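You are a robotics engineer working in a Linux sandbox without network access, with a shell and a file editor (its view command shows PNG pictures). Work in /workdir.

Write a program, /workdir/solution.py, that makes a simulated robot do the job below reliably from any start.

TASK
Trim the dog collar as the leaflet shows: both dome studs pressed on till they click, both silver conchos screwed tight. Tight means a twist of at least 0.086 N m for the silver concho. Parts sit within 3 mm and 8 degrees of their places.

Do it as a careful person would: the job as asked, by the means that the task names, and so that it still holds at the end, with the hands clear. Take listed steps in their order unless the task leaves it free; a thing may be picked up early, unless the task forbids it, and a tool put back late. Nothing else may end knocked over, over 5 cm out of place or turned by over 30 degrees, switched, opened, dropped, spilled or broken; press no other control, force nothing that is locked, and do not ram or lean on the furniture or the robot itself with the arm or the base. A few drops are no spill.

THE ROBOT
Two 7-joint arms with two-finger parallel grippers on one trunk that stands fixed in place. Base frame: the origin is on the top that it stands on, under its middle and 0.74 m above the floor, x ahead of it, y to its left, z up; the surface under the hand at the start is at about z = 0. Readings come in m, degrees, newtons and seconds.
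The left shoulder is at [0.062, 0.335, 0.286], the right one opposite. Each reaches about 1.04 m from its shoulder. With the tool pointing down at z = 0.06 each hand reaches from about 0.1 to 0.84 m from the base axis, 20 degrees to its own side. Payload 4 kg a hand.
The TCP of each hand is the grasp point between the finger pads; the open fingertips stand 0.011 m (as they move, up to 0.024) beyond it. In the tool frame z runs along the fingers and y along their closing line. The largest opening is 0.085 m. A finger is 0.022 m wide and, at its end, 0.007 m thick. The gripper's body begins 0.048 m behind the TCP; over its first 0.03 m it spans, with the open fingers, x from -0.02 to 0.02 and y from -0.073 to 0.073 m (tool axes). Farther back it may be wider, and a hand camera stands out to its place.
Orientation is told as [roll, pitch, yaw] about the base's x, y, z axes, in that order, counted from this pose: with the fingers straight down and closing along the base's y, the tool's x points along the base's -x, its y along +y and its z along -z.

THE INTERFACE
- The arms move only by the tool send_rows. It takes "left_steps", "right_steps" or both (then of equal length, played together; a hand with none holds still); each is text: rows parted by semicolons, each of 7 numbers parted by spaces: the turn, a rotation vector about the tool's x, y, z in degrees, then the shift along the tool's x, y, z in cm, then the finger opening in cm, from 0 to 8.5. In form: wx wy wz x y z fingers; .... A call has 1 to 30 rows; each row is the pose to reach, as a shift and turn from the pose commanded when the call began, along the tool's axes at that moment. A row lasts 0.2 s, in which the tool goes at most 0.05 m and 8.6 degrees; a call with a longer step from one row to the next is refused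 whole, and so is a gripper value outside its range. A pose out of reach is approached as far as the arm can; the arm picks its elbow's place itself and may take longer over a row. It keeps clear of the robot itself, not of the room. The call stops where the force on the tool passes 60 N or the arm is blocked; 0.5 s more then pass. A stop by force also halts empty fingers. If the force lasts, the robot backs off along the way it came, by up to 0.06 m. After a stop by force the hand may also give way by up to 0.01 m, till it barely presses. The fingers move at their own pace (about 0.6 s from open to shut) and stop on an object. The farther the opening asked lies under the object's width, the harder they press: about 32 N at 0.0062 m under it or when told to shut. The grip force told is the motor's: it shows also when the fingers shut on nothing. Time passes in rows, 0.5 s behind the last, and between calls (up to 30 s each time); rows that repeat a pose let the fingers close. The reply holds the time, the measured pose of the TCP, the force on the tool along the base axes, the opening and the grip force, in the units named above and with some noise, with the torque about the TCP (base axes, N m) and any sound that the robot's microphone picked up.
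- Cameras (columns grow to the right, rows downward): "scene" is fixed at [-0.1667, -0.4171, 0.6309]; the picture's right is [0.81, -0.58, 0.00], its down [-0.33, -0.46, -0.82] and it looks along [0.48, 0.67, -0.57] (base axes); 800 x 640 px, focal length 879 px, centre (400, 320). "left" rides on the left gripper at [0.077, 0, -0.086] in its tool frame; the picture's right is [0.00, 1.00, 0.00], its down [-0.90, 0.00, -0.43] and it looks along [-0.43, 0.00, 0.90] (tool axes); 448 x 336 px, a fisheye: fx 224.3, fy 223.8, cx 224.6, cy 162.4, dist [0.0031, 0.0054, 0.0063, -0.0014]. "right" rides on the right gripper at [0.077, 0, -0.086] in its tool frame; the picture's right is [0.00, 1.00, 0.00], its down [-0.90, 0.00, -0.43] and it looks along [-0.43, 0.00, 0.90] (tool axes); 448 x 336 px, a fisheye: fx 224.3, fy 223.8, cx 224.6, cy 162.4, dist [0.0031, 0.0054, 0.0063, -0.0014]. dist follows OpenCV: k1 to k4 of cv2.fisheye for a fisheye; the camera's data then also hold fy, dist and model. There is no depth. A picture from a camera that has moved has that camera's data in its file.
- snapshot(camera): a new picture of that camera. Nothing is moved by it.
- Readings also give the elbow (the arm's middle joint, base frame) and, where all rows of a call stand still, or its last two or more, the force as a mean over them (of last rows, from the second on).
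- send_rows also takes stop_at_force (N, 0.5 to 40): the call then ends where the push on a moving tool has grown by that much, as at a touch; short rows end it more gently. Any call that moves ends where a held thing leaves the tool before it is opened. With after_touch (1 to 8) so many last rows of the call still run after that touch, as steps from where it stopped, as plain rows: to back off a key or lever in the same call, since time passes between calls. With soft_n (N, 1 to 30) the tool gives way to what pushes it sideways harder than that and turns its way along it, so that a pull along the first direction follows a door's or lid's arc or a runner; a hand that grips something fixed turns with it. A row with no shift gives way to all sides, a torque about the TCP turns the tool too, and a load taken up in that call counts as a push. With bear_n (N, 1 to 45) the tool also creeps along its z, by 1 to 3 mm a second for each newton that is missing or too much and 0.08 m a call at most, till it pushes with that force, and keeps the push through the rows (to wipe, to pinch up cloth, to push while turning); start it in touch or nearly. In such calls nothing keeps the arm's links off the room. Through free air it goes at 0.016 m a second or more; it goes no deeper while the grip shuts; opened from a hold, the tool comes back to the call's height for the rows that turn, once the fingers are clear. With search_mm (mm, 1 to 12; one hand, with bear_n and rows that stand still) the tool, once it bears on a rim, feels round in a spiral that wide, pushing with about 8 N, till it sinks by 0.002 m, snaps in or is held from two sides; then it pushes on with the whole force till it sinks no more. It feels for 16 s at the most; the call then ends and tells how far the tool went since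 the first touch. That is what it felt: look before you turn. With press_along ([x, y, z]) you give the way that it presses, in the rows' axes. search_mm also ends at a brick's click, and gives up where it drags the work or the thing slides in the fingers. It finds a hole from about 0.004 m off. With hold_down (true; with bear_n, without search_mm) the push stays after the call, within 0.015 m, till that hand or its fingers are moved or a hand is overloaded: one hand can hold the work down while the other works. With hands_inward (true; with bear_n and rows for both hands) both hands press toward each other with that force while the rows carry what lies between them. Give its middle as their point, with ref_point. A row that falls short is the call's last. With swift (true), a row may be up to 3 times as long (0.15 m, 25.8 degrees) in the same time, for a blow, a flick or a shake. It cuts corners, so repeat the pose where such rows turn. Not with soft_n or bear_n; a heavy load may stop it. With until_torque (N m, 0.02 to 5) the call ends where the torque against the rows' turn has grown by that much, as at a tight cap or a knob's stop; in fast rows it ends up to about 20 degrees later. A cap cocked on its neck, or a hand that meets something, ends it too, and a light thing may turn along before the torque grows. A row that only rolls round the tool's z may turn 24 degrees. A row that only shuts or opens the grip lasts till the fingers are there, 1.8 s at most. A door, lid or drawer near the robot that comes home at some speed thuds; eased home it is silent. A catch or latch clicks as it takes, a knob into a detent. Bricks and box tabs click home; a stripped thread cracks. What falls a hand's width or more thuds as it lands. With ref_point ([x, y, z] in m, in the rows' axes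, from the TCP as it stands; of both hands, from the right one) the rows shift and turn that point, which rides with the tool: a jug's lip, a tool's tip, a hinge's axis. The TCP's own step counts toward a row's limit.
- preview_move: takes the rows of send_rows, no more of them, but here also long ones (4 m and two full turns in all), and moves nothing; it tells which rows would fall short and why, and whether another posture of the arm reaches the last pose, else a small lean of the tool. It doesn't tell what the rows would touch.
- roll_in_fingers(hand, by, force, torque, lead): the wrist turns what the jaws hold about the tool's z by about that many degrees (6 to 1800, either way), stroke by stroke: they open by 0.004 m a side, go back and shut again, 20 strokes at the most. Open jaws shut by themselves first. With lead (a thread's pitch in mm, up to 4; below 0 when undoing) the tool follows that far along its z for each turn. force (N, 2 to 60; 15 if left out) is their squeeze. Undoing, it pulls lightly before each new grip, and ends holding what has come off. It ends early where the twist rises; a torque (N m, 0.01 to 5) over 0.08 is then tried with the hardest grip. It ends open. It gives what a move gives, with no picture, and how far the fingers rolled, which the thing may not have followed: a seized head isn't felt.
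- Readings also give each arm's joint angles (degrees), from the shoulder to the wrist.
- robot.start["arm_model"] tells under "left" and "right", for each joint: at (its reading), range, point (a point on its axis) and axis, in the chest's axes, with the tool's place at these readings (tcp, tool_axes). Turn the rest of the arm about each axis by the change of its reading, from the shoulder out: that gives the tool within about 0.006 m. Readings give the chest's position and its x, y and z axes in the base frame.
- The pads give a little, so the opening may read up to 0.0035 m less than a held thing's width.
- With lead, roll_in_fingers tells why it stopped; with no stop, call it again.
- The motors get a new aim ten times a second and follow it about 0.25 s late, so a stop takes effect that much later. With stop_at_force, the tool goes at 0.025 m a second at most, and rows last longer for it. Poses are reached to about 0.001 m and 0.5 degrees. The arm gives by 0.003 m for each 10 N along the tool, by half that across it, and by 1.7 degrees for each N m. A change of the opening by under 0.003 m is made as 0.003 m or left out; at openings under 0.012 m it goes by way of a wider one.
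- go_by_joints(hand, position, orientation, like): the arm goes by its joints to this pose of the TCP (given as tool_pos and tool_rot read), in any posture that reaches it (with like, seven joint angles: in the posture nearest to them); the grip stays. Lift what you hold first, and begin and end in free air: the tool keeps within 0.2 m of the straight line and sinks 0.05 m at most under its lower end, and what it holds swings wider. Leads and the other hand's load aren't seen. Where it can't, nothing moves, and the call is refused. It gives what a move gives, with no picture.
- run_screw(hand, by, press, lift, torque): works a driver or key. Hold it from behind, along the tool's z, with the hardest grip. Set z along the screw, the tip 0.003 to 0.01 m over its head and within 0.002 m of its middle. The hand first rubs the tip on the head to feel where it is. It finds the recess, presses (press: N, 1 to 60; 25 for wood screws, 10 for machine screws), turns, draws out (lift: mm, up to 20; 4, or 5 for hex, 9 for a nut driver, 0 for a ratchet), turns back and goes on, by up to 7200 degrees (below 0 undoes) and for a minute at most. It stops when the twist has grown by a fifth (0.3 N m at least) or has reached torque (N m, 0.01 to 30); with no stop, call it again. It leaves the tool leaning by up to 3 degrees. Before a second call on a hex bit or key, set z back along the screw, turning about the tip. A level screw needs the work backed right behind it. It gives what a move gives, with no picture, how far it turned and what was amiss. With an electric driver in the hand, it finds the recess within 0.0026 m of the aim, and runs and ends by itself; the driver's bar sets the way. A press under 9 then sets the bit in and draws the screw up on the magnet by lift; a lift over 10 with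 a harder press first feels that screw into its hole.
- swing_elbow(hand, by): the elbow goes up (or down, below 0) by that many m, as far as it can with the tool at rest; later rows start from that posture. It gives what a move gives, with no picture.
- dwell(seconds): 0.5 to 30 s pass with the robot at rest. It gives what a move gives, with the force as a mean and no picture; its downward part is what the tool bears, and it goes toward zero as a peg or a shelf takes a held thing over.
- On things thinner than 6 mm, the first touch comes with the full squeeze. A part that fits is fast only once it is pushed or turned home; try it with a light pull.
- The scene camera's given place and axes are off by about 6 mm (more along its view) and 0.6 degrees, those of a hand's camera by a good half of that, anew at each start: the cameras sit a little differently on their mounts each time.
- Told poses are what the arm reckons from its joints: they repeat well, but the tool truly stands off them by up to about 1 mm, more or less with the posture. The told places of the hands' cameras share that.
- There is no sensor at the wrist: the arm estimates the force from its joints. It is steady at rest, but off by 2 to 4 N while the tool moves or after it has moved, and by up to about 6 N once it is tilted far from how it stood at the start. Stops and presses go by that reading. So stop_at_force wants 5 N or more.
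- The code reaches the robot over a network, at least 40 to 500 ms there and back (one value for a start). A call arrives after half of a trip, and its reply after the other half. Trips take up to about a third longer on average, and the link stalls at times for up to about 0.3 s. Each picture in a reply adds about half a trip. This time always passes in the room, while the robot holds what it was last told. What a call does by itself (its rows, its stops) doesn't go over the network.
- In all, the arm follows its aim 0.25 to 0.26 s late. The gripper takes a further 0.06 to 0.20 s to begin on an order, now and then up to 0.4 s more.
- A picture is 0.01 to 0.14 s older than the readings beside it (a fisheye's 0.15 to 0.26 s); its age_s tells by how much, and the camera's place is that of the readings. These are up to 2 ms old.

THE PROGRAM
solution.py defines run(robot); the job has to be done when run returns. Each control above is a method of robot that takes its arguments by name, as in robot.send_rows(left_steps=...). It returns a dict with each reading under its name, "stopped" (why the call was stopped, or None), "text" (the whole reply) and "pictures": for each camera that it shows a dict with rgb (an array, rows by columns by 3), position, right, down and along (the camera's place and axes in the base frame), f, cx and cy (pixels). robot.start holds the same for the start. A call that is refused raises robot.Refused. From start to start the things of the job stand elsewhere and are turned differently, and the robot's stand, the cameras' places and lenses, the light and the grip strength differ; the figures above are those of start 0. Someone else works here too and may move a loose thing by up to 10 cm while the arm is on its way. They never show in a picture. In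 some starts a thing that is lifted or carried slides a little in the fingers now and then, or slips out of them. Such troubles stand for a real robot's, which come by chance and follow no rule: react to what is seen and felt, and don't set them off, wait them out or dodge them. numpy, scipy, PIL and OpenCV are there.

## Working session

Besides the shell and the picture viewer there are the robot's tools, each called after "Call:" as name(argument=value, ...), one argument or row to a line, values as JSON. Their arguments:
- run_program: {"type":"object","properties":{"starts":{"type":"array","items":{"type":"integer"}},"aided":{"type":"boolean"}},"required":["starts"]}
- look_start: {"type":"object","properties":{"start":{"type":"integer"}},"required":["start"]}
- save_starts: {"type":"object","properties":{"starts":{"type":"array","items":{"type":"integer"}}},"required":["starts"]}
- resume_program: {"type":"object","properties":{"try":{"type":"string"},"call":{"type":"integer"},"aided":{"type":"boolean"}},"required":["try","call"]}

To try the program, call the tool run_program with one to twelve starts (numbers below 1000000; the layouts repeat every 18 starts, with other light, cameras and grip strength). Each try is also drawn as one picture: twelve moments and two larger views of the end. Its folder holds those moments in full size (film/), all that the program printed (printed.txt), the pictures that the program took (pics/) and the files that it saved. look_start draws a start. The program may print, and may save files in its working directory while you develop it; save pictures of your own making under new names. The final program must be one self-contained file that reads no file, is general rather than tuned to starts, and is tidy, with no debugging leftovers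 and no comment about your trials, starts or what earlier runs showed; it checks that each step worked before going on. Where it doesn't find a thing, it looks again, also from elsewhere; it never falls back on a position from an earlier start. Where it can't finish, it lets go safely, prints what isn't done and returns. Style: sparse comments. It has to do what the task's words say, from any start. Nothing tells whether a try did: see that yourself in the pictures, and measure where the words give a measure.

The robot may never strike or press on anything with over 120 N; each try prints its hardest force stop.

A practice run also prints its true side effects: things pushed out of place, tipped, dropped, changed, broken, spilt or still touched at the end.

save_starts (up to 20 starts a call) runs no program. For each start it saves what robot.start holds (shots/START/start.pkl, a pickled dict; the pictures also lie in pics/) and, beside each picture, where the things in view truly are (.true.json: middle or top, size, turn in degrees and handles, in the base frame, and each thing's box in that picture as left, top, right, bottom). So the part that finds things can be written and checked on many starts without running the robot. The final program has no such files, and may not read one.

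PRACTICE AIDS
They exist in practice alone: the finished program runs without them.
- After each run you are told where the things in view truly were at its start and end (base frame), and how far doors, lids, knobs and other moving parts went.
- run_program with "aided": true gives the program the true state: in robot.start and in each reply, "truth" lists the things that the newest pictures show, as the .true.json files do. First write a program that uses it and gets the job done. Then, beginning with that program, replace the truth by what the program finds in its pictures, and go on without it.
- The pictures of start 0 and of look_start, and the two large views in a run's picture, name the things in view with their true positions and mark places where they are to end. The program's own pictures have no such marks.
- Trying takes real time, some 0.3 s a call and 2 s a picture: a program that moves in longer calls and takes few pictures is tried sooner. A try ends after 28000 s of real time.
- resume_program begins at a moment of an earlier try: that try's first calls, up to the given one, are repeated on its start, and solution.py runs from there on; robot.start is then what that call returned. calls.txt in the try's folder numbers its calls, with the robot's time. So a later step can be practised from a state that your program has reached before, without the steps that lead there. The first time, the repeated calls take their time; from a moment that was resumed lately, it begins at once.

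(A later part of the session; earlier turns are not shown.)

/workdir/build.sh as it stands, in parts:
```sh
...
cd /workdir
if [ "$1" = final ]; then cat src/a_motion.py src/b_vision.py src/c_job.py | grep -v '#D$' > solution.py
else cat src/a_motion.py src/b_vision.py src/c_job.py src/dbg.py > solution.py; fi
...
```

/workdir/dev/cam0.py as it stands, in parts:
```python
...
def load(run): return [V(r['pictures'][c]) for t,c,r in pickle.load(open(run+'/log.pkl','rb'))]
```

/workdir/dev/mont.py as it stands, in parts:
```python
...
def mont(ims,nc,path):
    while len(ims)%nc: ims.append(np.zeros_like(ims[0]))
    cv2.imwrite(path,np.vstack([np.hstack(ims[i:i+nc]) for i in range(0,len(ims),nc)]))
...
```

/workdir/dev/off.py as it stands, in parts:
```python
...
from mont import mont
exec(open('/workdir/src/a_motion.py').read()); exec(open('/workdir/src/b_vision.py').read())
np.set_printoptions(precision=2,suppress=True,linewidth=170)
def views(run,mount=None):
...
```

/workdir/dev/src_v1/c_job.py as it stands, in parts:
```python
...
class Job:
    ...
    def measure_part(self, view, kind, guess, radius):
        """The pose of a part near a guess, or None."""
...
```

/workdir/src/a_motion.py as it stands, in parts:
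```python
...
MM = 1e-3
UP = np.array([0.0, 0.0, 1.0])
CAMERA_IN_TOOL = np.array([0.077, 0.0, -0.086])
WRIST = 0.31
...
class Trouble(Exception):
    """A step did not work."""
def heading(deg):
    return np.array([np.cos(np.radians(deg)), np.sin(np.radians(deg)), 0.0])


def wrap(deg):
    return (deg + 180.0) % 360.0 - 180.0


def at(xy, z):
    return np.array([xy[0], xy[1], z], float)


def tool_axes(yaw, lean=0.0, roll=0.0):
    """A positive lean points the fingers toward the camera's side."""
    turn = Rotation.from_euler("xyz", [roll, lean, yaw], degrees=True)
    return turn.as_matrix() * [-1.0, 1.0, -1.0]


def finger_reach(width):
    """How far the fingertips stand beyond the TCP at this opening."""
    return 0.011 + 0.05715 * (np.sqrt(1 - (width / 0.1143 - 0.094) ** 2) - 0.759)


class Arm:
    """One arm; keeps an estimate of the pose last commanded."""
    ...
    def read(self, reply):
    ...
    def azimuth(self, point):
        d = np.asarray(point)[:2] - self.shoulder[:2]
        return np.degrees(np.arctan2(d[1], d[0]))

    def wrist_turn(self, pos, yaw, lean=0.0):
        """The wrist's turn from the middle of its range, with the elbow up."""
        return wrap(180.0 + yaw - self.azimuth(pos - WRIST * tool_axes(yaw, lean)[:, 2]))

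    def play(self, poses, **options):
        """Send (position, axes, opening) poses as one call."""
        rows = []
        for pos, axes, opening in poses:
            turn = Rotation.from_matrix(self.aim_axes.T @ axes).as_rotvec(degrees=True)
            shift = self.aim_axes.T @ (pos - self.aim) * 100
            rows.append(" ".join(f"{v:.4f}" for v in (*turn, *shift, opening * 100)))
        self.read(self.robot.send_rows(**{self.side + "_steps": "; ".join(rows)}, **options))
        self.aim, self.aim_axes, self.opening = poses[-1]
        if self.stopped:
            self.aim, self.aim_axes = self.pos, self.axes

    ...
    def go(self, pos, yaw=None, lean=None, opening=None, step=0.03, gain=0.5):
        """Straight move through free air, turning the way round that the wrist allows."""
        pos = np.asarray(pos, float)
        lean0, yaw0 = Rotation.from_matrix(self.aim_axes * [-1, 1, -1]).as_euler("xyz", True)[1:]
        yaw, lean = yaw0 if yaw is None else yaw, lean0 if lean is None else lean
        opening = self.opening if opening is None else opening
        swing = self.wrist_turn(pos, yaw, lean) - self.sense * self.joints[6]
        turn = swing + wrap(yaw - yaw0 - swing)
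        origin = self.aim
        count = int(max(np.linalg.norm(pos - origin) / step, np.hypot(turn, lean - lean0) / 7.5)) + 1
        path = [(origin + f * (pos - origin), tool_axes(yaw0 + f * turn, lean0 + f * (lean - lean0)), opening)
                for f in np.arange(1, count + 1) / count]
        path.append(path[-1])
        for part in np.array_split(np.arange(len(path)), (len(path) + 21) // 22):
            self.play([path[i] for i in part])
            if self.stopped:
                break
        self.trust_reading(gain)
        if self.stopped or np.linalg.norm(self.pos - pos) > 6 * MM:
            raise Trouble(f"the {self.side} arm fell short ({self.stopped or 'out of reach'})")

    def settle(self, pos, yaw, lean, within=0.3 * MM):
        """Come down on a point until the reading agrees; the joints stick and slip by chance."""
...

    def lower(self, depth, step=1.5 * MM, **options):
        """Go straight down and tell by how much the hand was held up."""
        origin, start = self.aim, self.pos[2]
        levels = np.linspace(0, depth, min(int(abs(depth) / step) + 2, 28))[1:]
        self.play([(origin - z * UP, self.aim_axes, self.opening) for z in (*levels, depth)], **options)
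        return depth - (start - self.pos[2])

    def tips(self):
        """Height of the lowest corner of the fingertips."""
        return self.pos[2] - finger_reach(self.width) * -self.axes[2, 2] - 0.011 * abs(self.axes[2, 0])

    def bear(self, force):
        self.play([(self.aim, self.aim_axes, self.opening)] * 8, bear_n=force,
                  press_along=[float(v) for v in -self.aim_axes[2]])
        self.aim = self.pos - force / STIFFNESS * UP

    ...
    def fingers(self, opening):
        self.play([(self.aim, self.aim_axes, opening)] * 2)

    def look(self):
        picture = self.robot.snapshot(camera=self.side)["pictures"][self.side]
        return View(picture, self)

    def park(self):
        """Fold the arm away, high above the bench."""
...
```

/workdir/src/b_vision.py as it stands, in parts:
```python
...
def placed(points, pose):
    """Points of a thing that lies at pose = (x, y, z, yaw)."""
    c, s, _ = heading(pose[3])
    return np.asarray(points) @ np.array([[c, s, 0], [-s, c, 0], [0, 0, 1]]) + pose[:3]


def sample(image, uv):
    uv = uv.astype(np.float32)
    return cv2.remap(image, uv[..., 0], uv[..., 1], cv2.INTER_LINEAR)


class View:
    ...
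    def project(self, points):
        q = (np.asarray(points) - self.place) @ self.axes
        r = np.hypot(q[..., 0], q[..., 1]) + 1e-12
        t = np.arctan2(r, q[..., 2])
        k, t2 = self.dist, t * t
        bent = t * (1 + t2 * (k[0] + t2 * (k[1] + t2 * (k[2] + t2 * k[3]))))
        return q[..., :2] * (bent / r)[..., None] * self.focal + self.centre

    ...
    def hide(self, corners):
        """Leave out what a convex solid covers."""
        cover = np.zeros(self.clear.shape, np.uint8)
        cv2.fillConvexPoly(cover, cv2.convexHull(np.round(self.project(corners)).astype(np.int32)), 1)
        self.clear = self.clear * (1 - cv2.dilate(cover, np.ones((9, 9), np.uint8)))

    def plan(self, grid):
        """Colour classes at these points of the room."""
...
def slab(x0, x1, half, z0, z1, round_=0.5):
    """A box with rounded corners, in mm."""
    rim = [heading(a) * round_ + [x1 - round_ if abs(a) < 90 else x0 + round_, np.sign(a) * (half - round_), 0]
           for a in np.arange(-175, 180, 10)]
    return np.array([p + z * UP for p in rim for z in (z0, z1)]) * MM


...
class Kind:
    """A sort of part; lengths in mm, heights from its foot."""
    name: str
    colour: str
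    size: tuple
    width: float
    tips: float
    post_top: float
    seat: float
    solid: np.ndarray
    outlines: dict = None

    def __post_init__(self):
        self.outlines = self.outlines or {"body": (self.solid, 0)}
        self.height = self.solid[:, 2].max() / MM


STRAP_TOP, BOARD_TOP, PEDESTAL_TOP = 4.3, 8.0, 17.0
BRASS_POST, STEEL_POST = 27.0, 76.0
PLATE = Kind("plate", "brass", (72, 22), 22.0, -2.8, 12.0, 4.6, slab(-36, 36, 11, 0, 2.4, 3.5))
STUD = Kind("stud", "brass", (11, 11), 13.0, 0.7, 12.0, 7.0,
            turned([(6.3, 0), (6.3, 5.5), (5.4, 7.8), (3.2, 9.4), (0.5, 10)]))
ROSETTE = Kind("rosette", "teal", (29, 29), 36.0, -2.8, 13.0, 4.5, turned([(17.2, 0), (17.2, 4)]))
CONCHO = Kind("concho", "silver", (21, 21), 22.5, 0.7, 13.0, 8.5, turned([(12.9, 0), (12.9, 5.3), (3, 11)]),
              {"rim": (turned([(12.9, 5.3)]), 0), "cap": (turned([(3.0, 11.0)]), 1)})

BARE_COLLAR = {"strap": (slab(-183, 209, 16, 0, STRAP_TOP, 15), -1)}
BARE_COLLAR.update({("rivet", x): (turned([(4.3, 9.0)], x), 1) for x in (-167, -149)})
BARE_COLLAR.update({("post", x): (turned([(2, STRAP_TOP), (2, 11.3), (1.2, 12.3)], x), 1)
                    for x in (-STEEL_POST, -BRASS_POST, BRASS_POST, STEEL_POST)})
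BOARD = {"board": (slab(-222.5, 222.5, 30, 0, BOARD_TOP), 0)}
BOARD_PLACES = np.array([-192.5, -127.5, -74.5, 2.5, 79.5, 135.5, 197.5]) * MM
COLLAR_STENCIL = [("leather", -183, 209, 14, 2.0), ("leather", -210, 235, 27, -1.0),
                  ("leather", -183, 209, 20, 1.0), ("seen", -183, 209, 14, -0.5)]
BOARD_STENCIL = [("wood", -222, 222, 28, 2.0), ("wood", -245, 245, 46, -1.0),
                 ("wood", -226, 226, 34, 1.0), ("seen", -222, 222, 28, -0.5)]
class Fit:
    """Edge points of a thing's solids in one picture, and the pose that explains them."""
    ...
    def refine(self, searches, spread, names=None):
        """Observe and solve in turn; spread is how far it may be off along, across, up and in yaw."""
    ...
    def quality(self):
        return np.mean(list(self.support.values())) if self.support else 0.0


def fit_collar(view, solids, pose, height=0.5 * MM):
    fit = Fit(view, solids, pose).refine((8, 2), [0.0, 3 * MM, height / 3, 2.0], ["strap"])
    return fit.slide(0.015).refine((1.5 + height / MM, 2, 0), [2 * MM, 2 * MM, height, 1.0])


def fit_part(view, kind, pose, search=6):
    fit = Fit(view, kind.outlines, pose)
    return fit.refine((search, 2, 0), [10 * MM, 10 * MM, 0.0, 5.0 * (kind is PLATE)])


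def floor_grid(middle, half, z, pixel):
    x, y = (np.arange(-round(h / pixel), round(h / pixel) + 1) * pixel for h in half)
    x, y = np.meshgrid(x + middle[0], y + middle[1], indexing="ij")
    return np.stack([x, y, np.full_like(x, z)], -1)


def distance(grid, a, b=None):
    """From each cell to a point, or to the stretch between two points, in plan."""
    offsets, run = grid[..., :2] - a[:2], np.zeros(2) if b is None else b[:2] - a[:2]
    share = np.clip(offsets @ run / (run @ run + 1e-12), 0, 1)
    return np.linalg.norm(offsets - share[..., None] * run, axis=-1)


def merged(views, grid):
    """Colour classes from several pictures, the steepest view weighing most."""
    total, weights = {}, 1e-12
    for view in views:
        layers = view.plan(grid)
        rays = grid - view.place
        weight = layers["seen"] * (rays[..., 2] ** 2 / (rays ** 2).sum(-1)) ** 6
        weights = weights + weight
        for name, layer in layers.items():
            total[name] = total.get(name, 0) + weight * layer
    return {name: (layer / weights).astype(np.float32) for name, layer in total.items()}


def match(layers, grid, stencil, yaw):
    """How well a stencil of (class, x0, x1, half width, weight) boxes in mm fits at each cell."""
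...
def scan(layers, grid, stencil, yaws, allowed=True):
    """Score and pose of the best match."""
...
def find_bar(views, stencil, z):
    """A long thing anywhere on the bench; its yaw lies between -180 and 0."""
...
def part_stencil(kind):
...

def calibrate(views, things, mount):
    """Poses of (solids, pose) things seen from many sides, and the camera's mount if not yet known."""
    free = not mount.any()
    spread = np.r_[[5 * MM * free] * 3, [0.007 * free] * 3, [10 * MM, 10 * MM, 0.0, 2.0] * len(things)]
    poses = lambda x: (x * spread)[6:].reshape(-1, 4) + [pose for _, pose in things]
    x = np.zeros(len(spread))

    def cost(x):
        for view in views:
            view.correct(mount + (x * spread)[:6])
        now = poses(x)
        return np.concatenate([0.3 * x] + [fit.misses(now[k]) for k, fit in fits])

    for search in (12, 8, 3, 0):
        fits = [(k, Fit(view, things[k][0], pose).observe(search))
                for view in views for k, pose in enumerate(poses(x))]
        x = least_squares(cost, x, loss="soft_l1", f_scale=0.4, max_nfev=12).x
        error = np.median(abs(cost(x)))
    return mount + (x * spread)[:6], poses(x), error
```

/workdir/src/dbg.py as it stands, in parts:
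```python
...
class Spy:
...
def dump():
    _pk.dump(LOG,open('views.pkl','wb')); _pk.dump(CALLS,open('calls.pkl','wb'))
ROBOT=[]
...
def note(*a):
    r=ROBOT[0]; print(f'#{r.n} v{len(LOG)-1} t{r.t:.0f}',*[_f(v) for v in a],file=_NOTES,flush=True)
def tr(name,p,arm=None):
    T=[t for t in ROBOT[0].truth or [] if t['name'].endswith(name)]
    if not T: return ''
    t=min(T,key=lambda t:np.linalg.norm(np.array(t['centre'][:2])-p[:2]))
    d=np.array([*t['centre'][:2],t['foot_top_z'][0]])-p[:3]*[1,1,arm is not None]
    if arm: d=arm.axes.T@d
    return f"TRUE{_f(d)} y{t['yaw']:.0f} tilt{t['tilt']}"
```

```bash
cd /workdir && cat > src/c_bench.py <<'E'
LOOK_HEIGHT = 0.092
ORDER = [(PLATE, 0.0), (STUD, BRASS_POST), (STUD, -BRASS_POST), (ROSETTE, STEEL_POST),
         (ROSETTE, -STEEL_POST), (CONCHO, STEEL_POST), (CONCHO, -STEEL_POST)]


@dataclass(eq=False)
class Part:
    """A loose part; level if it rests flat on one surface."""
    kind: Kind
    pose: np.ndarray
    level: bool = True


class Bench:
    """What lies where, as the working hand's camera sees it, and where that hand can go."""

    def __init__(self, arm, idle):
        self.arm, self.idle = arm, idle
        self.collar = self.board = None
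        self.views, self.fitted, self.loose, self.decoys = [], [], [], []
        self.seen_last, self.back_edge = {}, 0.0

    def room(self, pos, yaw, lean=0.0):
        """By how much a pose stays within the arm's reach and clear of the robot."""
        arm, axes = self.arm, tool_axes(yaw, lean)
        span = np.linalg.norm(pos - WRIST * axes[:, 2] - arm.shoulder)
        camera = pos + axes @ CAMERA_IN_TOOL
        return min(span - 0.265, 0.712 - span, (168 - abs(arm.wrist_turn(pos, yaw, lean))) * MM,
                   distance(pos, self.idle.shoulder) - 0.132, distance(camera, self.idle.shoulder) - 0.105,
                   np.hypot(*pos[:2]) - 0.12, np.hypot(*camera[:2]) - 0.12)

    def least_lean(self, place, yaw):
        """The smallest lean at which the hand reaches place(yaw, lean), or None."""
        leans = sorted(np.arange(-24.0, 37.0, 2.0), key=abs)
        return next((lean for lean in leans if self.room(place(yaw, lean), yaw, lean) > 0), None)

    def travel(self, pos, yaw, lean=0.0, opening=None):
        """Rise, then move; a wide turn is made at the end that is farther from the leaflet."""
        arm = self.arm
        arm.rise(pos[2])
        if abs(arm.swing(pos, yaw, lean)) > 110:
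            if pos[0] > arm.pos[0]:
                arm.go(arm.aim, yaw)
            else:
                arm.go(pos, lean=lean)
        arm.go(pos, yaw, lean, opening)

    def look_down_on(self, point, yaw, opening):
        """A picture with the camera straight over a point."""
        place = lambda yaw, lean: at(point - tool_axes(yaw, lean) @ CAMERA_IN_TOOL, LOOK_HEIGHT)
        for yaw in (yaw, yaw - 20, -90.0, -115.0, -60.0, -140.0, -20.0):
            lean = self.least_lean(place, yaw)
            if lean is not None:
                self.travel(place(yaw, lean), yaw, lean, opening)
                return self.arm.look()
        raise Trouble("that place is out of reach")

    def on_collar(self, x, z=0.0):
        return placed([x * MM, 0.0, z * MM], self.collar)

    def along_collar(self):
        """The yaw that lays the hand along the collar, camera to the left."""
        return self.collar[3] % 180 - 180

    def collar_outlines(self, also=()):
        outlines = dict(BARE_COLLAR)
        for kind, x in (*self.fitted, *also):
            for post in (-BRASS_POST, BRASS_POST) if kind is PLATE else (x,):
                outlines.pop(("post", post), None)
            if kind in (PLATE, ROSETTE):
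                outlines[kind.name, x] = (kind.solid + [x * MM, 0, kind.seat * MM], 0)
        return outlines

    def relief(self, grid, without=None):
        """Heights of everything known to stand on the bench."""
        on_collar = [corners for corners, _ in BARE_COLLAR.values()] + [BUCKLE]
        on_collar += [kind.solid + [x * MM, 0, kind.seat * MM] for kind, x in self.fitted]
        return heights(grid, [placed(corners, self.collar) for corners in on_collar]
                       + [placed(corners, self.board) for corners in BOARD_SOLIDS]
                       + [placed(part.kind.solid, part.pose) for part in self.loose if part is not without])

    def free_spot(self, views, near, yaw):
        """The nearest bare stretch of bench with room for a part and the fingers."""
        grid = floor_grid(near, (0.26, 0.26), 0.0, 2 * MM)
        bare = merged(views, grid)["bench"] * (self.relief(grid) == 0)
        cells = grid[match({"bare": bare}, grid, [("bare", -44, 44, 34, 1.0)], yaw) > 0.96]
        for cell in cells[np.argsort(distance(cells, near))]:
            if cell[0] < self.back_edge - 0.08 and self.room(cell + 0.025 * UP, yaw) > 0.01:
                return cell
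        return None

    def survey(self):
        """Find the collar and the board from high up, trying further places if need be."""
        arm, views = self.arm, []
        arm.robot.tag = "survey"  #D
        for x, y in ((0.27, 0.0), (0.29, 0.24), (0.34, 0.12), (0.20, 0.10), (0.30, -0.12)):
            arm.rise(0.15)
            arm.go([x, y, 0.21], -20.0, 0.0, 0.085, step=0.04)
            views.append(arm.look())
            if len(views) < 2:
                continue
            seen_collar, collar = find_bar(views, COLLAR_STENCIL, STRAP_TOP)
            seen_board, board = find_bar(views, BOARD_STENCIL, BOARD_TOP)
            note("survey", seen_collar, collar, seen_board, board)  #D
            if seen_collar > 0.25 and seen_board > 0.3:
                self.collar, self.board = collar, board
                self.back_edge = max(self.back_edge, board[0] + 0.08)
                return views
        raise Trouble("the collar or the board is nowhere to be seen")

    def feel_bench(self, views):
        """Touch the bench to learn how far off the told height is."""
        arm = self.arm
        spot = self.free_spot(views, 0.5 * (self.collar + self.board), -90.0)
        if spot is None:
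            raise Trouble("there is no bare spot on the bench")
        arm.go(at(spot, LOOK_HEIGHT), -90.0, 0.0, 0.022)
        error = arm.feel(0.0, 0.006, 0.005)
        arm.rise(LOOK_HEIGHT)
        note("bench", spot, error * 1e3)  #D
        if abs(error) > 3.5 * MM:
            raise Trouble("the bench is not where it should be")
        arm.shift_heights(-error, views)

    def close_views(self):
        middle = at(0.6 * self.collar + 0.4 * self.board, 0.0)
        middle[0] = min(middle[0], self.back_edge - 0.11)
        middle[1] = min(middle[1], self.arm.shoulder[1] + 0.52)
        self.arm.robot.tag = "cal"  #D
        views = []
        for shift, yaw, z in ((0.09, -45, 0.12), (0.09, -130, 0.095), (0.0, -195, 0.12), (0.0, -90, 0.095),
                              (-0.08, -150, 0.13), (-0.08, -215, 0.095), (-0.08, -60, 0.13), (0.0, -10, 0.095)):
            pos = middle + [0.0, shift, z]
            if self.room(pos, yaw) > 0:
                self.arm.go(pos, yaw, 0.0, 0.06)
                views.append(self.arm.look())
        return views

    def tell_ends_apart(self, views):
        turned_round = np.r_[self.on_collar(26.0), self.collar[3] + 180]
        fits = [[fit_collar(view, self.collar_outlines(), pose, 4 * MM) for view in views]
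                for pose in (self.collar, turned_round)]
        note("ends", [round(float(np.mean([f.quality() for f in fs])), 2) for fs in fits])  #D
        best = max(fits, key=lambda group: np.mean([fit.quality() for fit in group]))
        self.collar = np.median([fit.pose for fit in best], axis=0) * [1, 1, 0, 1]

    def look_round(self):
        """Find everything anew; the first time, this also calibrates the hand and its camera."""
        arm = self.arm
        high = self.survey()
        if not arm.offset.any():
            self.feel_bench(high)
        close = self.close_views()
        if len(close) < 4:
            raise Trouble("the collar is out of reach")
        self.tell_ends_apart(close)
        mount, (self.collar, self.board), error = calibrate(
            high + close, [(self.collar_outlines(), self.collar), (BOARD, self.board)], arm.mount)
        strays = [fit_collar(view, self.collar_outlines(), self.collar).pose - self.collar for view in close]
        strays += [Fit(view, BOARD, self.board).refine((12, 2), [0.02, 0.02, 0, 2]).pose - self.board for view in high]
        note("mount", mount[:3], np.degrees(mount[3:]) / 1e3, error, self.collar, self.board, np.abs(strays).max(0))  #D
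        if error > 0.35 or sum(np.hypot(*stray[:2]) > 4 * MM for stray in strays) > 1:
            raise Trouble("the pictures do not agree")
        arm.mount, self.views = mount, high + close
        self.fitted = [(kind, x) for kind, x in self.fitted if kind in (STUD, CONCHO) or self.shows(kind, x)]
        self.list_parts()

    def shows(self, kind, x):
        grid = floor_grid(self.on_collar(x), (0.012 + kind.width * MM / 4,) * 2, (kind.seat + kind.height) * MM, MM)
        return merged(self.views, grid)[kind.colour].mean() > 0.1

    def list_parts(self):
        """Parts on their pegs first; those still missing are sought all over the bench."""
        self.loose = []
        for x in BOARD_PLACES:
            place = placed([x, 0, 0], self.board)
            grids = {kind: floor_grid(place, (0.055, 0.055), (PEDESTAL_TOP + kind.face) * MM, MM) for kind in KINDS}
            found = {kind: scan(merged(self.views, grid), grid, part_stencil(kind), [self.board[3]],
                                distance(grid, place) < 8 * MM) for kind, grid in grids.items()}
            kind = max(found, key=lambda k: found[k][0] - 0.4 * (k is CONCHO))
            note("place", x, kind.name, found[kind][0])  #D
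            if found[kind][0] > 0.55:
                self.add(kind, np.r_[at(found[kind][1], PEDESTAL_TOP * MM), self.board[3]])
        for kind in KINDS:
            wanted = [item for item in ORDER if item[0] is kind and item not in self.fitted]
            for _ in range(len(wanted) - sum(part.kind is kind for part in self.loose)):
                self.seek(kind)

    def seek(self, kind):
        taken = [(part.pose, 0.02) for part in self.loose if part.kind is kind]
        taken += [(self.on_collar(x), kind.width * MM / 2) for k, x in self.fitted if k is kind]
        taken += [(pose, 0.012) for k, pose in self.decoys if k is kind]
        best = (0.0, None)
        for foot in (2.0, 12.0):
            grid = floor_grid((0.3, 0.18), (0.26, 0.44), (foot + kind.face) * MM, 1.5 * MM)
            weight = (grid[..., 0] < self.back_edge) * (1 - distance(grid, self.seen_last.get(kind, self.board)))
            for pose, radius in taken:
                weight *= distance(grid, pose) > radius
            yaws = range(-180, 0, 10) if kind is PLATE else [-90]
            found = scan(merged(self.views, grid), grid, part_stencil(kind), yaws, weight)
            best = max(best, found, key=lambda pair: pair[0])
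        note("seek", kind.name, *best)  #D
        if best[0] > 0.2:
            self.add(kind, best[1])

    def add(self, kind, pose):
        """List a part; a plate keeps the way round that it last had."""
        pose = np.array(pose, float)
        if kind is PLATE and abs(wrap(pose[3] - self.seen_last.get(kind, self.board)[3])) > 90:
            pose[3] += 180
        self.loose.append(Part(kind, pose))
        self.rest(self.loose[-1])

    def rest(self, part):
        """Set a part's height by what lies under it."""
        places = placed(BOARD_PLACES[:, None] * [1, 0, 0], self.board)
        if distance(places, part.pose).min() < 6 * MM:
            part.pose[2], part.level = PEDESTAL_TOP * MM, True
            return
        grid = floor_grid(part.pose, (0.04, 0.04), 0.0, MM)
        under = self.relief(grid, part)[heights(grid, [placed(part.kind.solid, part.pose)]) > 0]
        part.pose[2], part.level = np.median(under), np.ptp(under) < MM

    def examine(self, part, yaw, opening):
        """Measure a loose part from straight above."""
        self.arm.robot.tag = "look " + part.kind.name  #D
        self.seen_last[part.kind] = part.pose
        for _ in range(2):
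            view = self.look_down_on(part.pose[:3], yaw, opening)
            for radius in (0.025, 0.004):
                pose = measure_part(view, part.kind, part.pose, radius)
                if pose is None:
                    self.decoys.append((part.kind, part.pose))
                    raise Trouble(f"the {part.kind.name} is not where it was seen")
                part.pose = self.seen_last[part.kind] = pose
                self.rest(part)
            if distance(view.place, part.pose) < 0.012:
                break

    def look_at_place(self, kind, x):
        """Measure the collar from over a place; True if such a part lies there."""
        self.arm.robot.tag = "place " + kind.name  #D
        view = self.look_down_on(self.on_collar(x), self.along_collar(), 0.06)
        pose = measure_part(view, kind, np.r_[self.on_collar(x, kind.seat), self.collar[3]], 0.006)
        outlines = self.collar_outlines([] if pose is None else [(kind, x)])
        fit = fit_collar(view, outlines, self.collar)
        near = [name for name in outlines if name == "strap" or abs(name[1] - x) < 55]
        overall, fit.pose[2] = fit.quality(), 0.0
        fit.refine((3, 0), [3 * MM, 3 * MM, 0.0, 1.0], near)
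        note("aim", x, overall, {k: round(float(v), 2) for k, v in fit.support.items()}, fit.pose - self.collar)  #D
        beneath = [share for name, share in fit.support.items() if name[0] != "post"]
        if overall < 0.5 or len(fit.found) < 2 or min(beneath, default=0) < 0.5:
            raise Trouble("the collar is not as it was")
        self.collar = fit.pose
        return pose is not None and distance(pose, self.on_collar(x)) < 2.5 * MM


E
cat > src/d_job.py <<'E'
@dataclass
class Hold:
    """A part in the fingers: the middle of its foot in the tool's axes, and its yaw from the tool's."""
    kind: Kind
    foot: np.ndarray
    lean: float
    twist: float


class Job:
    def __init__(self, robot):
        self.arm, self.idle = Arm(robot, "right"), Arm(robot, "left")
        self.bench = Bench(self.arm, self.idle)
        self.hold = None

    def choose(self, kind, x):
        """The loose part that lies on the same side as its place."""
        parts = [part for part in self.bench.loose if part.kind is kind]
        if not parts:
            self.bench.decoys.clear()
            raise Trouble(f"no {kind.name} is to be seen")
        side = np.sign(self.bench.on_collar(x)[1] - self.bench.collar[1])
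        return max(parts, key=lambda part: side * part.pose[1])

    def plan_grip(self, part):
        """Place, yaw and lean at which the fingers get lowest beside a part."""
        bench, kind = self.bench, part.kind
        grid = floor_grid(part.pose, (0.05, 0.05), 0.0, 0.5 * MM)
        relief, plans = bench.relief(grid, part), []
        if kind is PLATE:
            best = part.pose[3] + bench.along_collar() - bench.collar[3]
            options = [(best + turn, shift) for turn in (0, 180) for shift in (0, 6, -6, 12, -12)]
        else:
            options = [(bench.board[3] + turn, 0) for turn in (0, 15, -15, 30, -30, 45, 60, 75, 90, 105, 120, 135)]
        for rank, (yaw, shift) in enumerate(options):
            middle = part.pose[:3] + shift * MM * heading(yaw)
            along, across = (abs((grid - middle) @ heading(yaw + a)) / MM for a in (0, 90))
            floor = relief[(along < 12) & (across > kind.width / 2) & (across < kind.width / 2 + 14.5)].max()
            wanted = part.pose[2] + kind.tips * MM if part.level else 0.0
            reach = finger_reach(kind.width * MM)
            place = lambda yaw, lean: (at(middle, max(wanted, floor + 0.011 * abs(np.sin(np.radians(lean)))))
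                                       - reach * tool_axes(yaw, lean)[:, 2])
            lean = bench.least_lean(place, yaw)
            if lean is not None and middle[0] - 0.12 * heading(yaw)[0] < bench.back_edge:
                plans.append((max(wanted, floor) / MM + 0.1 * (rank + abs(lean)), place(yaw, lean), wrap(yaw), lean))
        if not plans:
            raise Trouble(f"the {kind.name} is out of reach")
        return min(plans, key=lambda plan: plan[0])[1:]

    def pick(self, part):
        arm, bench, kind = self.arm, self.bench, part.kind
        opening = (kind.width + 13) * MM
        bench.examine(part, self.plan_grip(part)[1], opening)
        place, yaw, lean = self.plan_grip(part)
        bench.travel(at(place, LOOK_HEIGHT), yaw, lean)
        arm.go(at(place, 0.066))
        arm.robot.tag = "hover " + kind.name  #D
        check = fit_part(arm.look(), kind, part.pose, 6 if part.level else 12)
        note("hover", yaw, lean, part.level, check.quality(), check.pose - part.pose)  #D
        if check.quality() < 0.5 or distance(check.pose, part.pose) > (3 if part.level else 9) * MM:
            raise Trouble(f"the {kind.name} has been moved")
        arm.settle(place + 4 * MM * UP, yaw, lean, 0.4 * MM)
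        arm.lower(arm.pos[2] - place[2])
        arm.fingers(kind.width * MM + 5 * MM)
        foot = arm.axes.T @ (part.pose[:3] - arm.pos) * [1, 0, 1]
        arm.fingers(0.0)
        note("grip", foot, arm.width, arm.grip, arm.pos - place)  #D
        if abs(arm.width - kind.width * MM) > 2 * MM:
            raise Trouble(f"the {kind.name} is not in the fingers")
        self.hold = Hold(kind, foot, lean, part.pose[3] - yaw)
        bench.loose.remove(part)
        arm.lower(-0.005)

    def foot(self):
        return self.arm.pos + self.arm.axes @ self.hold.foot

    def carry(self, point, yaw):
        """Bring the held part over a point, just clear of what stands on the way."""
        arm, hold = self.arm, self.hold
        goal = point - tool_axes(yaw, hold.lean) @ hold.foot
        grid = floor_grid((arm.pos + goal) / 2, abs(arm.pos - goal)[:2] / 2 + 0.05, 0.0, 2 * MM)
        highest = max(self.bench.relief(grid)[distance(grid, self.foot(), point) < 0.045].max(), 0.02)
        height = arm.pos[2] + highest + 4 * MM - min(arm.tips(), self.foot()[2])
        self.bench.travel(at(goal, max(height, arm.pos[2])), yaw, hold.lean)

    def let_go(self, margin=6.0):
        width, self.hold = self.hold.kind.width, None
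        self.arm.fingers((width + margin) * MM)
        self.arm.lower(-0.012)
        self.arm.rise(LOOK_HEIGHT)

    def set_down(self):
        """Lay the held part on the bare bench."""
        arm, bench, hold = self.arm, self.bench, self.hold
        arm.rise(0.05)
        arm.robot.tag = "spot"  #D
        view = arm.look()
        view.hide(placed(hold.kind.solid, np.r_[self.foot(), arm.yaw]))
        spot = bench.free_spot([view], self.foot(), arm.yaw)
        if spot is None:
            spot = bench.free_spot(bench.views, self.foot(), arm.yaw)
        if spot is not None:
            self.carry(spot, arm.yaw)
        floor = bench.relief(floor_grid(self.foot(), (0.025, 0.025), 0.0, MM)).max()
        arm.lower(min(arm.tips(), self.foot()[2]) - floor, step=2.5 * MM)
        note("set down", spot, self.foot(), arm.tips())  #D
        bench.seen_last[hold.kind] = np.r_[self.foot(), arm.yaw + hold.twist]
        self.let_go(8.0)
        bench.add(hold.kind, bench.seen_last[hold.kind])

    def bring_over(self, x):
        """Carry the part over its post and see that neither has shifted; gives the hand's yaw."""
        arm, bench, hold = self.arm, self.bench, self.hold
        yaw = bench.along_collar()
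        if hold.kind is PLATE and bench.room(bench.on_collar(x, 35), bench.collar[3] - hold.twist, hold.lean) > 0:
            yaw = wrap(bench.collar[3] - hold.twist)
        self.carry(bench.on_collar(x), yaw)
        arm.robot.tag = "over " + hold.kind.name  #D
        view, pose = arm.look(), np.r_[self.foot(), arm.yaw]
        held = fit_part(view, hold.kind, pose)
        slid = (arm.axes.T @ (held.pose - pose)[:3])[0]
        view.hide(placed(hold.kind.solid, held.pose))
        collar = fit_collar(view, bench.collar_outlines(), bench.collar)
        note("over", held.quality(), slid * 1e3, collar.quality(), collar.pose - bench.collar, tr(hold.kind.name, pose, arm))  #D
        if collar.support.get("strap", 0) < 0.5 or distance(collar.pose, bench.collar) > 3 * MM:
            raise Trouble("the collar has been moved")
        if abs(slid) > 3 * MM:
            raise Trouble(f"the {hold.kind.name} has slid in the fingers")
        return yaw

    def find_post(self, x, yaw):
        """Lower the part onto its post, trying round about while it meets the post's top."""
        arm, hold, kind = self.arm, self.hold, self.hold.kind
        goal = self.bench.on_collar(x, kind.post_top + 2.5) - tool_axes(yaw, hold.lean) @ hold.foot
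        rings = [(0.0, 0)] + [(1.2, a) for a in (0, 180, 90, 270)] + [(2.1, a) for a in (0, 180, 55, 235, 125, 305)]
        for radius, angle in rings:
            arm.settle(goal + radius * MM * heading(yaw + angle), yaw, hold.lean)
            miss = arm.axes.T @ (arm.pos - goal)  #D
            arm.lower(self.foot()[2] - (kind.post_top - 3.3) * MM, step=MM)
            depth = kind.post_top - self.foot()[2] / MM
            note("probe", kind.name, miss[:2], "depth", depth, arm.force / 1e3, arm.heard)  #D
            if depth > (0.4 if kind is CONCHO else 1.8):
                return
            arm.lower(-0.007)
            if depth < -1.5:
                break
        raise Trouble(f"the {kind.name} does not go onto its post")

    def press_until_click(self):
        arm = self.arm
        clicked = lambda: any("snap" in line or "click" in line for line in arm.heard)
        for force in (20, 32, 45):
            if not clicked():
                arm.bear(force)
                note("bear", force, arm.pos, arm.force / 1e3, arm.heard)  #D
        arm.lower(arm.aim[2] - arm.pos[2] + MM, step=3 * MM)
        return clicked()

    def put_on(self, x):
        """Set the held part on its place; True if it is fast there."""
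        arm, kind = self.arm, self.hold.kind
        yaw = self.bring_over(x)
        arm.heard.clear()
        self.find_post(x, yaw)
        fast = kind is STUD and self.press_until_click()
        if kind in (PLATE, ROSETTE):
            floor = STRAP_TOP * MM * (kind is PLATE)
            arm.lower(max(0.0, min(arm.tips() - floor, self.foot()[2] - kind.seat * MM) - MM))
        self.bench.seen_last[kind] = np.r_[self.foot(), arm.yaw + self.hold.twist]
        self.let_go()
        return fast

    def press_home(self, kind, x):
        """Press on a part with the fingertips and feel that it lies on its seat."""
        arm, bench = self.arm, self.bench
        top = (kind.seat + kind.height) * MM
        bench.travel(at(bench.on_collar(x), LOOK_HEIGHT), bench.along_collar(), 0.0, 0.013 * (kind is ROSETTE))
        arm.heard.clear()
        proud = arm.feel(top, 0.011, 0.003)
        if kind is STUD and 0.8 * MM < proud < 3.5 * MM:
            proud = 0.0 if self.press_until_click() else arm.tips() - top
        note("home", kind.name, proud * 1e3)  #D
        arm.rise(LOOK_HEIGHT)
        if abs(proud) > (0.8 if kind is STUD else 1.5) * MM:
            bench.add(kind, np.r_[bench.on_collar(x), bench.collar[3]])
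            bench.loose[-1].level = False
            self.pick(bench.loose[-1])
            raise Trouble(f"the {kind.name} does not lie on its seat")

    def stroke(self, place, yaw, turn, squeeze):
        """Grip the concho, turn it while bearing down, let go and turn back; gives turn and twist."""
        arm = self.arm
        arm.play([(place, tool_axes(yaw), squeeze)] * 3)
        if abs(arm.width - CONCHO.width * MM) > 2.5 * MM:
            raise Trouble("the concho is not in the fingers")
        width = arm.width  #D
        down = place - 4.5 * MM * UP
        angles = np.linspace(0, turn, int(np.ceil(turn / (22 if turn > 30 else 7))) + 1)
        arm.play([(down, tool_axes(yaw - a), squeeze) for a in (0, *angles, turn)], until_torque=0.15)
        turned, twist = (yaw - arm.yaw + 20) % 360 - 20, arm.torque[2]
        note("stroke", f"{turn:.0f} {turned:.0f} T{twist:.2f} w{width*1e3:.1f} g{arm.grip:.0f} F{arm.force[2]:.0f} J3 {arm.joints[2]:.0f}", arm.pos - place, (arm.stopped or "")[:0 if "torque" in (arm.stopped or "") else 60], arm.heard)  #D
        back = np.linspace(turned, 0, int(abs(turned) / 22) + 2)
        arm.play([(place, tool_axes(yaw - turned), squeeze), (place, tool_axes(yaw - turned), 0.033)]
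                 + [(place, tool_axes(yaw - a), 0.033) for a in back])
        return turned, twist

    def screw_tight(self, x):
        arm, bench = self.arm, self.bench
        place = bench.on_collar(x, CONCHO.seat + 1.4) + finger_reach(CONCHO.width * MM) * UP
        middle = arm.azimuth(place) - 180
        yaw = next(a for a in np.arange(middle + 95, middle - 40, -5)
                   if all(bench.room(place, b) > 0 for b in np.arange(a, middle - 40, -10)))
        span = yaw - (middle - 95)
        bench.travel(at(place, LOOK_HEIGHT), yaw, 0.0, 0.036)
        arm.settle(place + 0.012 * UP, yaw, 0.0, 0.5 * MM)
        arm.lower(arm.pos[2] - place[2], step=3 * MM)
        total, idle, tight = 0.0, [], []
        for _ in range(3):  #D
            self.stroke(place, yaw, 20, 0.0205)  #D
        while total < 3200:
            turned, twist = self.stroke(place, yaw, 20 if tight else span, 0.0205)
            total += max(turned, 20)
            rise = twist - np.median(idle + [-0.03, -0.03])
            if tight or rise > 0.1 or turned < span - 15:
                tight.append(rise)
                if len(tight) > 2 and np.mean(tight[1:]) < 0.05:
                    tight = []
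                elif len(tight) > 6:
                    break
            else:
                idle.append(twist)
        note("screwed", total, np.round(idle, 2).tolist(), np.round(tight, 2).tolist())  #D
        arm.rise(LOOK_HEIGHT)
        if not tight:
            raise Trouble("the concho does not get tight")

    def fit(self, kind, x):
        bench = self.bench
        there, fast = bench.look_at_place(kind, x), False
        if not there:
            part = self.choose(kind, x)
            self.pick(part)
            if not part.level:
                self.set_down()
                self.pick(bench.loose[-1])
            fast = self.put_on(x)
            if not (fast or bench.look_at_place(kind, x)):
                raise Trouble(f"the {kind.name} is not on its place")
        if kind is CONCHO:
            self.screw_tight(x)
        elif not fast:
            self.press_home(kind, x)
        bench.fitted.append((kind, x))
        bench.loose = [part for part in bench.loose if distance(part.pose, bench.on_collar(x)) > 6 * MM]
        note("FITTED", kind.name, x, tr(kind.name, bench.on_collar(x)))  #D

    def free_the_hand(self):
        arm, hold = self.arm, self.hold
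        if hold:
            self.bench.seen_last[hold.kind] = np.r_[self.foot(), arm.yaw + hold.twist]
            if arm.width > (hold.kind.width - 4) * MM:
                return self.set_down()
            self.hold = None
        elif arm.width > 3 * MM:
            arm.fingers(min(arm.width + 8 * MM, 0.085))
        arm.rise(LOOK_HEIGHT)

    def undone(self):
        return [item for item in ORDER if item not in self.bench.fitted]

    def work(self):
        self.idle.park()
        setbacks, lost = 0, True
        while self.undone() and setbacks < 7:
            try:
                if lost:
                    self.free_the_hand()
                    self.bench.look_round()
                self.fit(*self.undone()[0])
                setbacks, lost = 0, False
            except (Trouble, self.arm.robot.Refused) as trouble:
                print("Looking again:", trouble)
                note("TROUBLE", trouble)  #D
                setbacks, lost = setbacks + 1, True
                if setbacks > 2: break  #D
        self.free_the_hand()
        self.arm.rise(0.2)


def run(robot):
    robot = Spy(robot); ROBOT.append(robot)  #D
    job = Job(robot)
    try:
        job.work()
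    except (Trouble, robot.Refused) as trouble:
        print("Stopped:", trouble)
    finally:  #D
        dump()  #D
    left = [kind.name for kind, _ in job.undone()]
    print("Not done: " + ", ".join(left) if left else "The collar is trimmed.")
E
rm src/c_job.py
python3 - <<'E'
p='src/a_motion.py'; s=open(p).read()
s=s.replace('''    def play(self, poses''','''    def swing(self, pos, yaw, lean):
        """About how far the wrist has to turn for a pose."""
        return self.wrist_turn(pos, yaw, lean) - self.sense * self.joints[6]

    def play(self, poses''')
s=s.replace("swing = self.wrist_turn(pos, yaw, lean) - self.sense * self.joints[6]\n        turn","swing = self.swing(pos, yaw, lean)\n        turn")
s=s.replace('''    def bear(self, force):
''','''    def feel(self, height, above, beyond):
        """Touch a surface with the fingertips and tell how far over the expected height it lies."""
        self.go(at(self.aim, self.pos[2] - self.tips() + height + above))
        self.lower(above + beyond)
        return self.tips() - height

    def shift_heights(self, by, views):
        self.offset = self.offset + by * UP
        self.pos, self.aim = self.pos + by * UP, self.aim + by * UP
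        for view in views:
            view.told_place = view.told_place + by * UP

    def bear(self, force):
''')
s=s.replace('''self.opening) for z in (*levels, depth)], **options)
        return depth - (start - self.pos[2])
''','''self.opening) for z in (*levels, depth)])
        if self.stopped:
            raise Trouble(self.stopped)
''').replace('''    def lower(self, depth, step=1.5 * MM, **options):
        """Go straight down and tell by how much the hand was held up."""
        origin, start = self.aim, self.pos[2]
''','''    def lower(self, depth, step=1.5 * MM):
        origin = self.aim
''')
open(p,'w').write(s)
p='src/b_vision.py'; s=open(p).read()
s=s.replace('''    size: tuple
    width: float
''','''    size: tuple
    face: float
    width: float
''')
s=s.replace("(72, 22), 22.0,","(72, 22), 2.4, 22.0,").replace("(11, 11), 13.0,","(11, 11), 5.0, 13.0,").replace("(29, 29), 36.0,","(29, 29), 4.0, 36.0,").replace("(21, 21), 22.5,","(21, 21), 10.0, 22.5,")
s=s.replace('''

BARE_COLLAR = {''','''
KINDS = (PLATE, STUD, ROSETTE, CONCHO)

BUCKLE = slab(-216, -120, 23, 0, 11)
BARE_COLLAR = {''')
s=s.replace('''COLLAR_STENCIL = [''','''BOARD_SOLIDS = [BOARD["board"][0]] + [slab(x - 2.5, x + 2.5, 13, 0, PEDESTAL_TOP) for x in (-15.5, 20.5)]
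BOARD_SOLIDS += [turned([(r, PEDESTAL_TOP)], x / MM) for x, r in zip(BOARD_PLACES, (10, 10, 5, 0, 5, 10, 10)) if r]
COLLAR_STENCIL = [''')
s=s.replace('''def merged(views, grid):''','''def heights(grid, solids):
    relief, pixel = np.zeros(grid.shape[:2], np.float32), grid[1, 0, 0] - grid[0, 0, 0]
    for corners in sorted(solids, key=lambda c: c[:, 2].max()):
        cells = np.round((corners - grid[0, 0])[:, [1, 0]] / pixel).astype(np.int32, order="C")
        cv2.fillConvexPoly(relief, cv2.convexHull(cells), float(corners[:, 2].max()))
    return relief


def merged(views, grid):''')
s=s.replace('''def calibrate(''','''def measure_part(view, kind, guess, radius):
    """The pose of a part near a guess, or None."""
    grid = floor_grid(guess, (radius + 0.06,) * 2, guess[2] + kind.face * MM, MM)
    yaws = guess[3] + np.arange(-30, 31, 3) if kind is PLATE else [guess[3]]
    score, pose = scan(view.plan(grid), grid, part_stencil(kind), yaws, distance(grid, guess) < radius)
    fit = fit_part(view, kind, np.r_[at(pose, guess[2]), pose[3]] if score > 0.4 else guess, 4)
    note("part", kind.name, score, [round(float(v), 2) for v in fit.support.values()], fit.pose, fit.pose - guess)  #D
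    sure = len(fit.support) == len(kind.outlines) and min(fit.support.values()) > 0.6
    return fit.pose if sure and (score > 0.4 or kind is STUD) else None


def calibrate(''')
open(p,'w').write(s)
E
sed -i 's#src/c_job.py#src/c_bench.py src/d_job.py#g' build.sh && ./build.sh && sed -i "s#^np.set_print#note=lambda *a:None\nnp.set_print#" dev/off.py && cat > dev/t13.py <<'E'
exec(open('/workdir/dev/off.py').read())
V=views('020_start0')[-10:]
m=pickle.load(open('/workdir/runs/020_start0/views.pkl','rb'))[-1]['mount']
board=np.array([.3822,.0702,0,-91.0])
ims=[]
for v in (V[4],V[5],V[7]):
    g=placed(floor_grid((0,0),(.225,.035),.017,.4*MM),board)
    im=sample(v.rgb,v.project(g))[:,:,::-1].transpose(1,0,2).copy()
    h=heights(floor_grid((0,0),(.225,.035),.017,.4*MM),BOARD_SOLIDS[1:]).T
    im[cv2.morphologyEx((h>0).astype(np.uint8),cv2.MORPH_GRADIENT,np.ones((2,2)))>0]=(0,255,0)
    ims.append(im)
mont(ims,1,'/workdir/dev/a.png')
E
python3 dev/t13.py
```

```text
(no output)
```

View /workdir/dev/a.png

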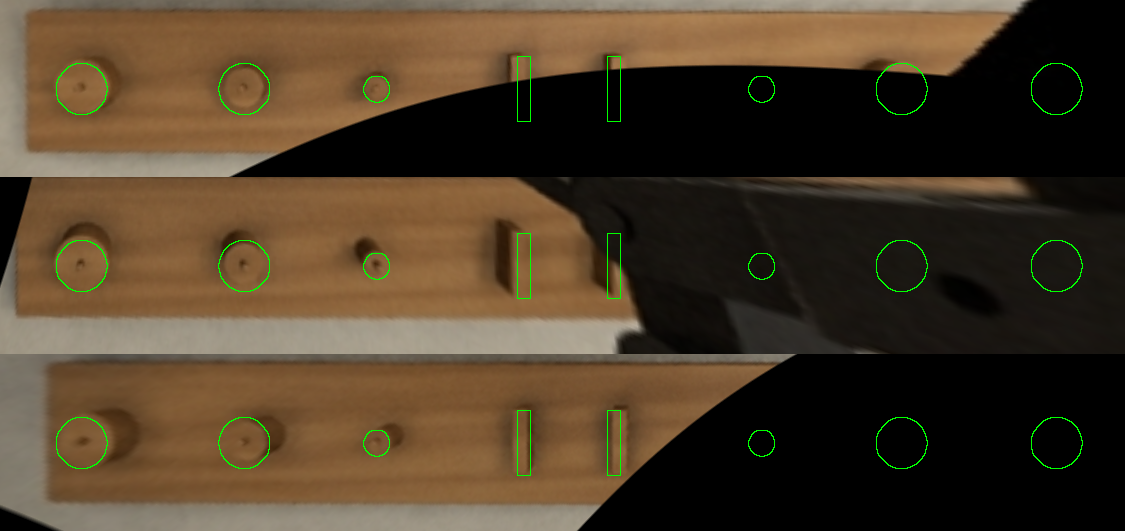

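Call:
run_program(
  starts=[0],
  aided=true,
)

```text
start 0: the program ran to its end; ended at 375 s after 232 calls; force stops 0; side effects: none; picture: runs/022_start0/film.png
truly, at the start (base frame, m): dog collar middle [0.193, 0.177, 0.006], turned 99.0 degrees; brass plate middle [0.385, 0.069, 0.018], turned -91.0 degrees; leather rosette middle [0.388, 0.264, 0.019], turned -91.0 degrees; leather rosette middle [0.383, -0.064, 0.019], turned -91.0 degrees; silver concho middle [0.387, 0.199, 0.022], turned 89.0 degrees; dome stud middle [0.386, 0.146, 0.022], turned 89.0 degrees; silver concho middle [0.382, -0.126, 0.022], turned 89.0 degrees; dome stud middle [0.383, -0.008, 0.022], turned 89.0 degrees; peg board middle [0.385, 0.071, 0.01], turned -91.0 degrees; collar leaflet middle [0.571, 0.16, 0.133], turned -90.0 degrees; leather ring middle [0.33, -0.24, 0.006], turned -90.0 degrees; leather ring middle [0.26, -0.24, 0.006], turned -90.0 degrees; maul head middle [0.42, -0.295, 0.031], turned -90.0 degrees; leather ring middle [0.33, -0.31, 0.006], turned -90.0 degrees; leather ring middle [0.26, -0.31, 0.006], turned -90.0 degrees
truly, at the end (base frame, m): dog collar middle [0.192, 0.177, 0.006], turned 99.0 degrees; brass plate middle [0.191, 0.18, 0.006], turned 98.0 degrees; leather rosette middle [0.227, 0.295, 0.002], turned -62.0 degrees; leather rosette middle [0.382, -0.064, 0.019], turned -91.0 degrees; silver concho middle [0.387, 0.199, 0.022], turned 89.0 degrees; dome stud middle [0.187, 0.207, 0.013], turned 99.0 degrees; silver concho middle [0.381, -0.126, 0.022], turned 89.0 degrees; dome stud middle [0.195, 0.154, 0.014], turned 98.0 degrees; peg board middle [0.384, 0.071, 0.01], turned -91.0 degrees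; collar leaflet middle [0.571, 0.16, 0.133], turned -90.0 degrees
Looking again: the collar has been moved
Looking again: the collar has been moved
Looking again: the collar has been moved
Not done: rosette, rosette, concho, concho
```

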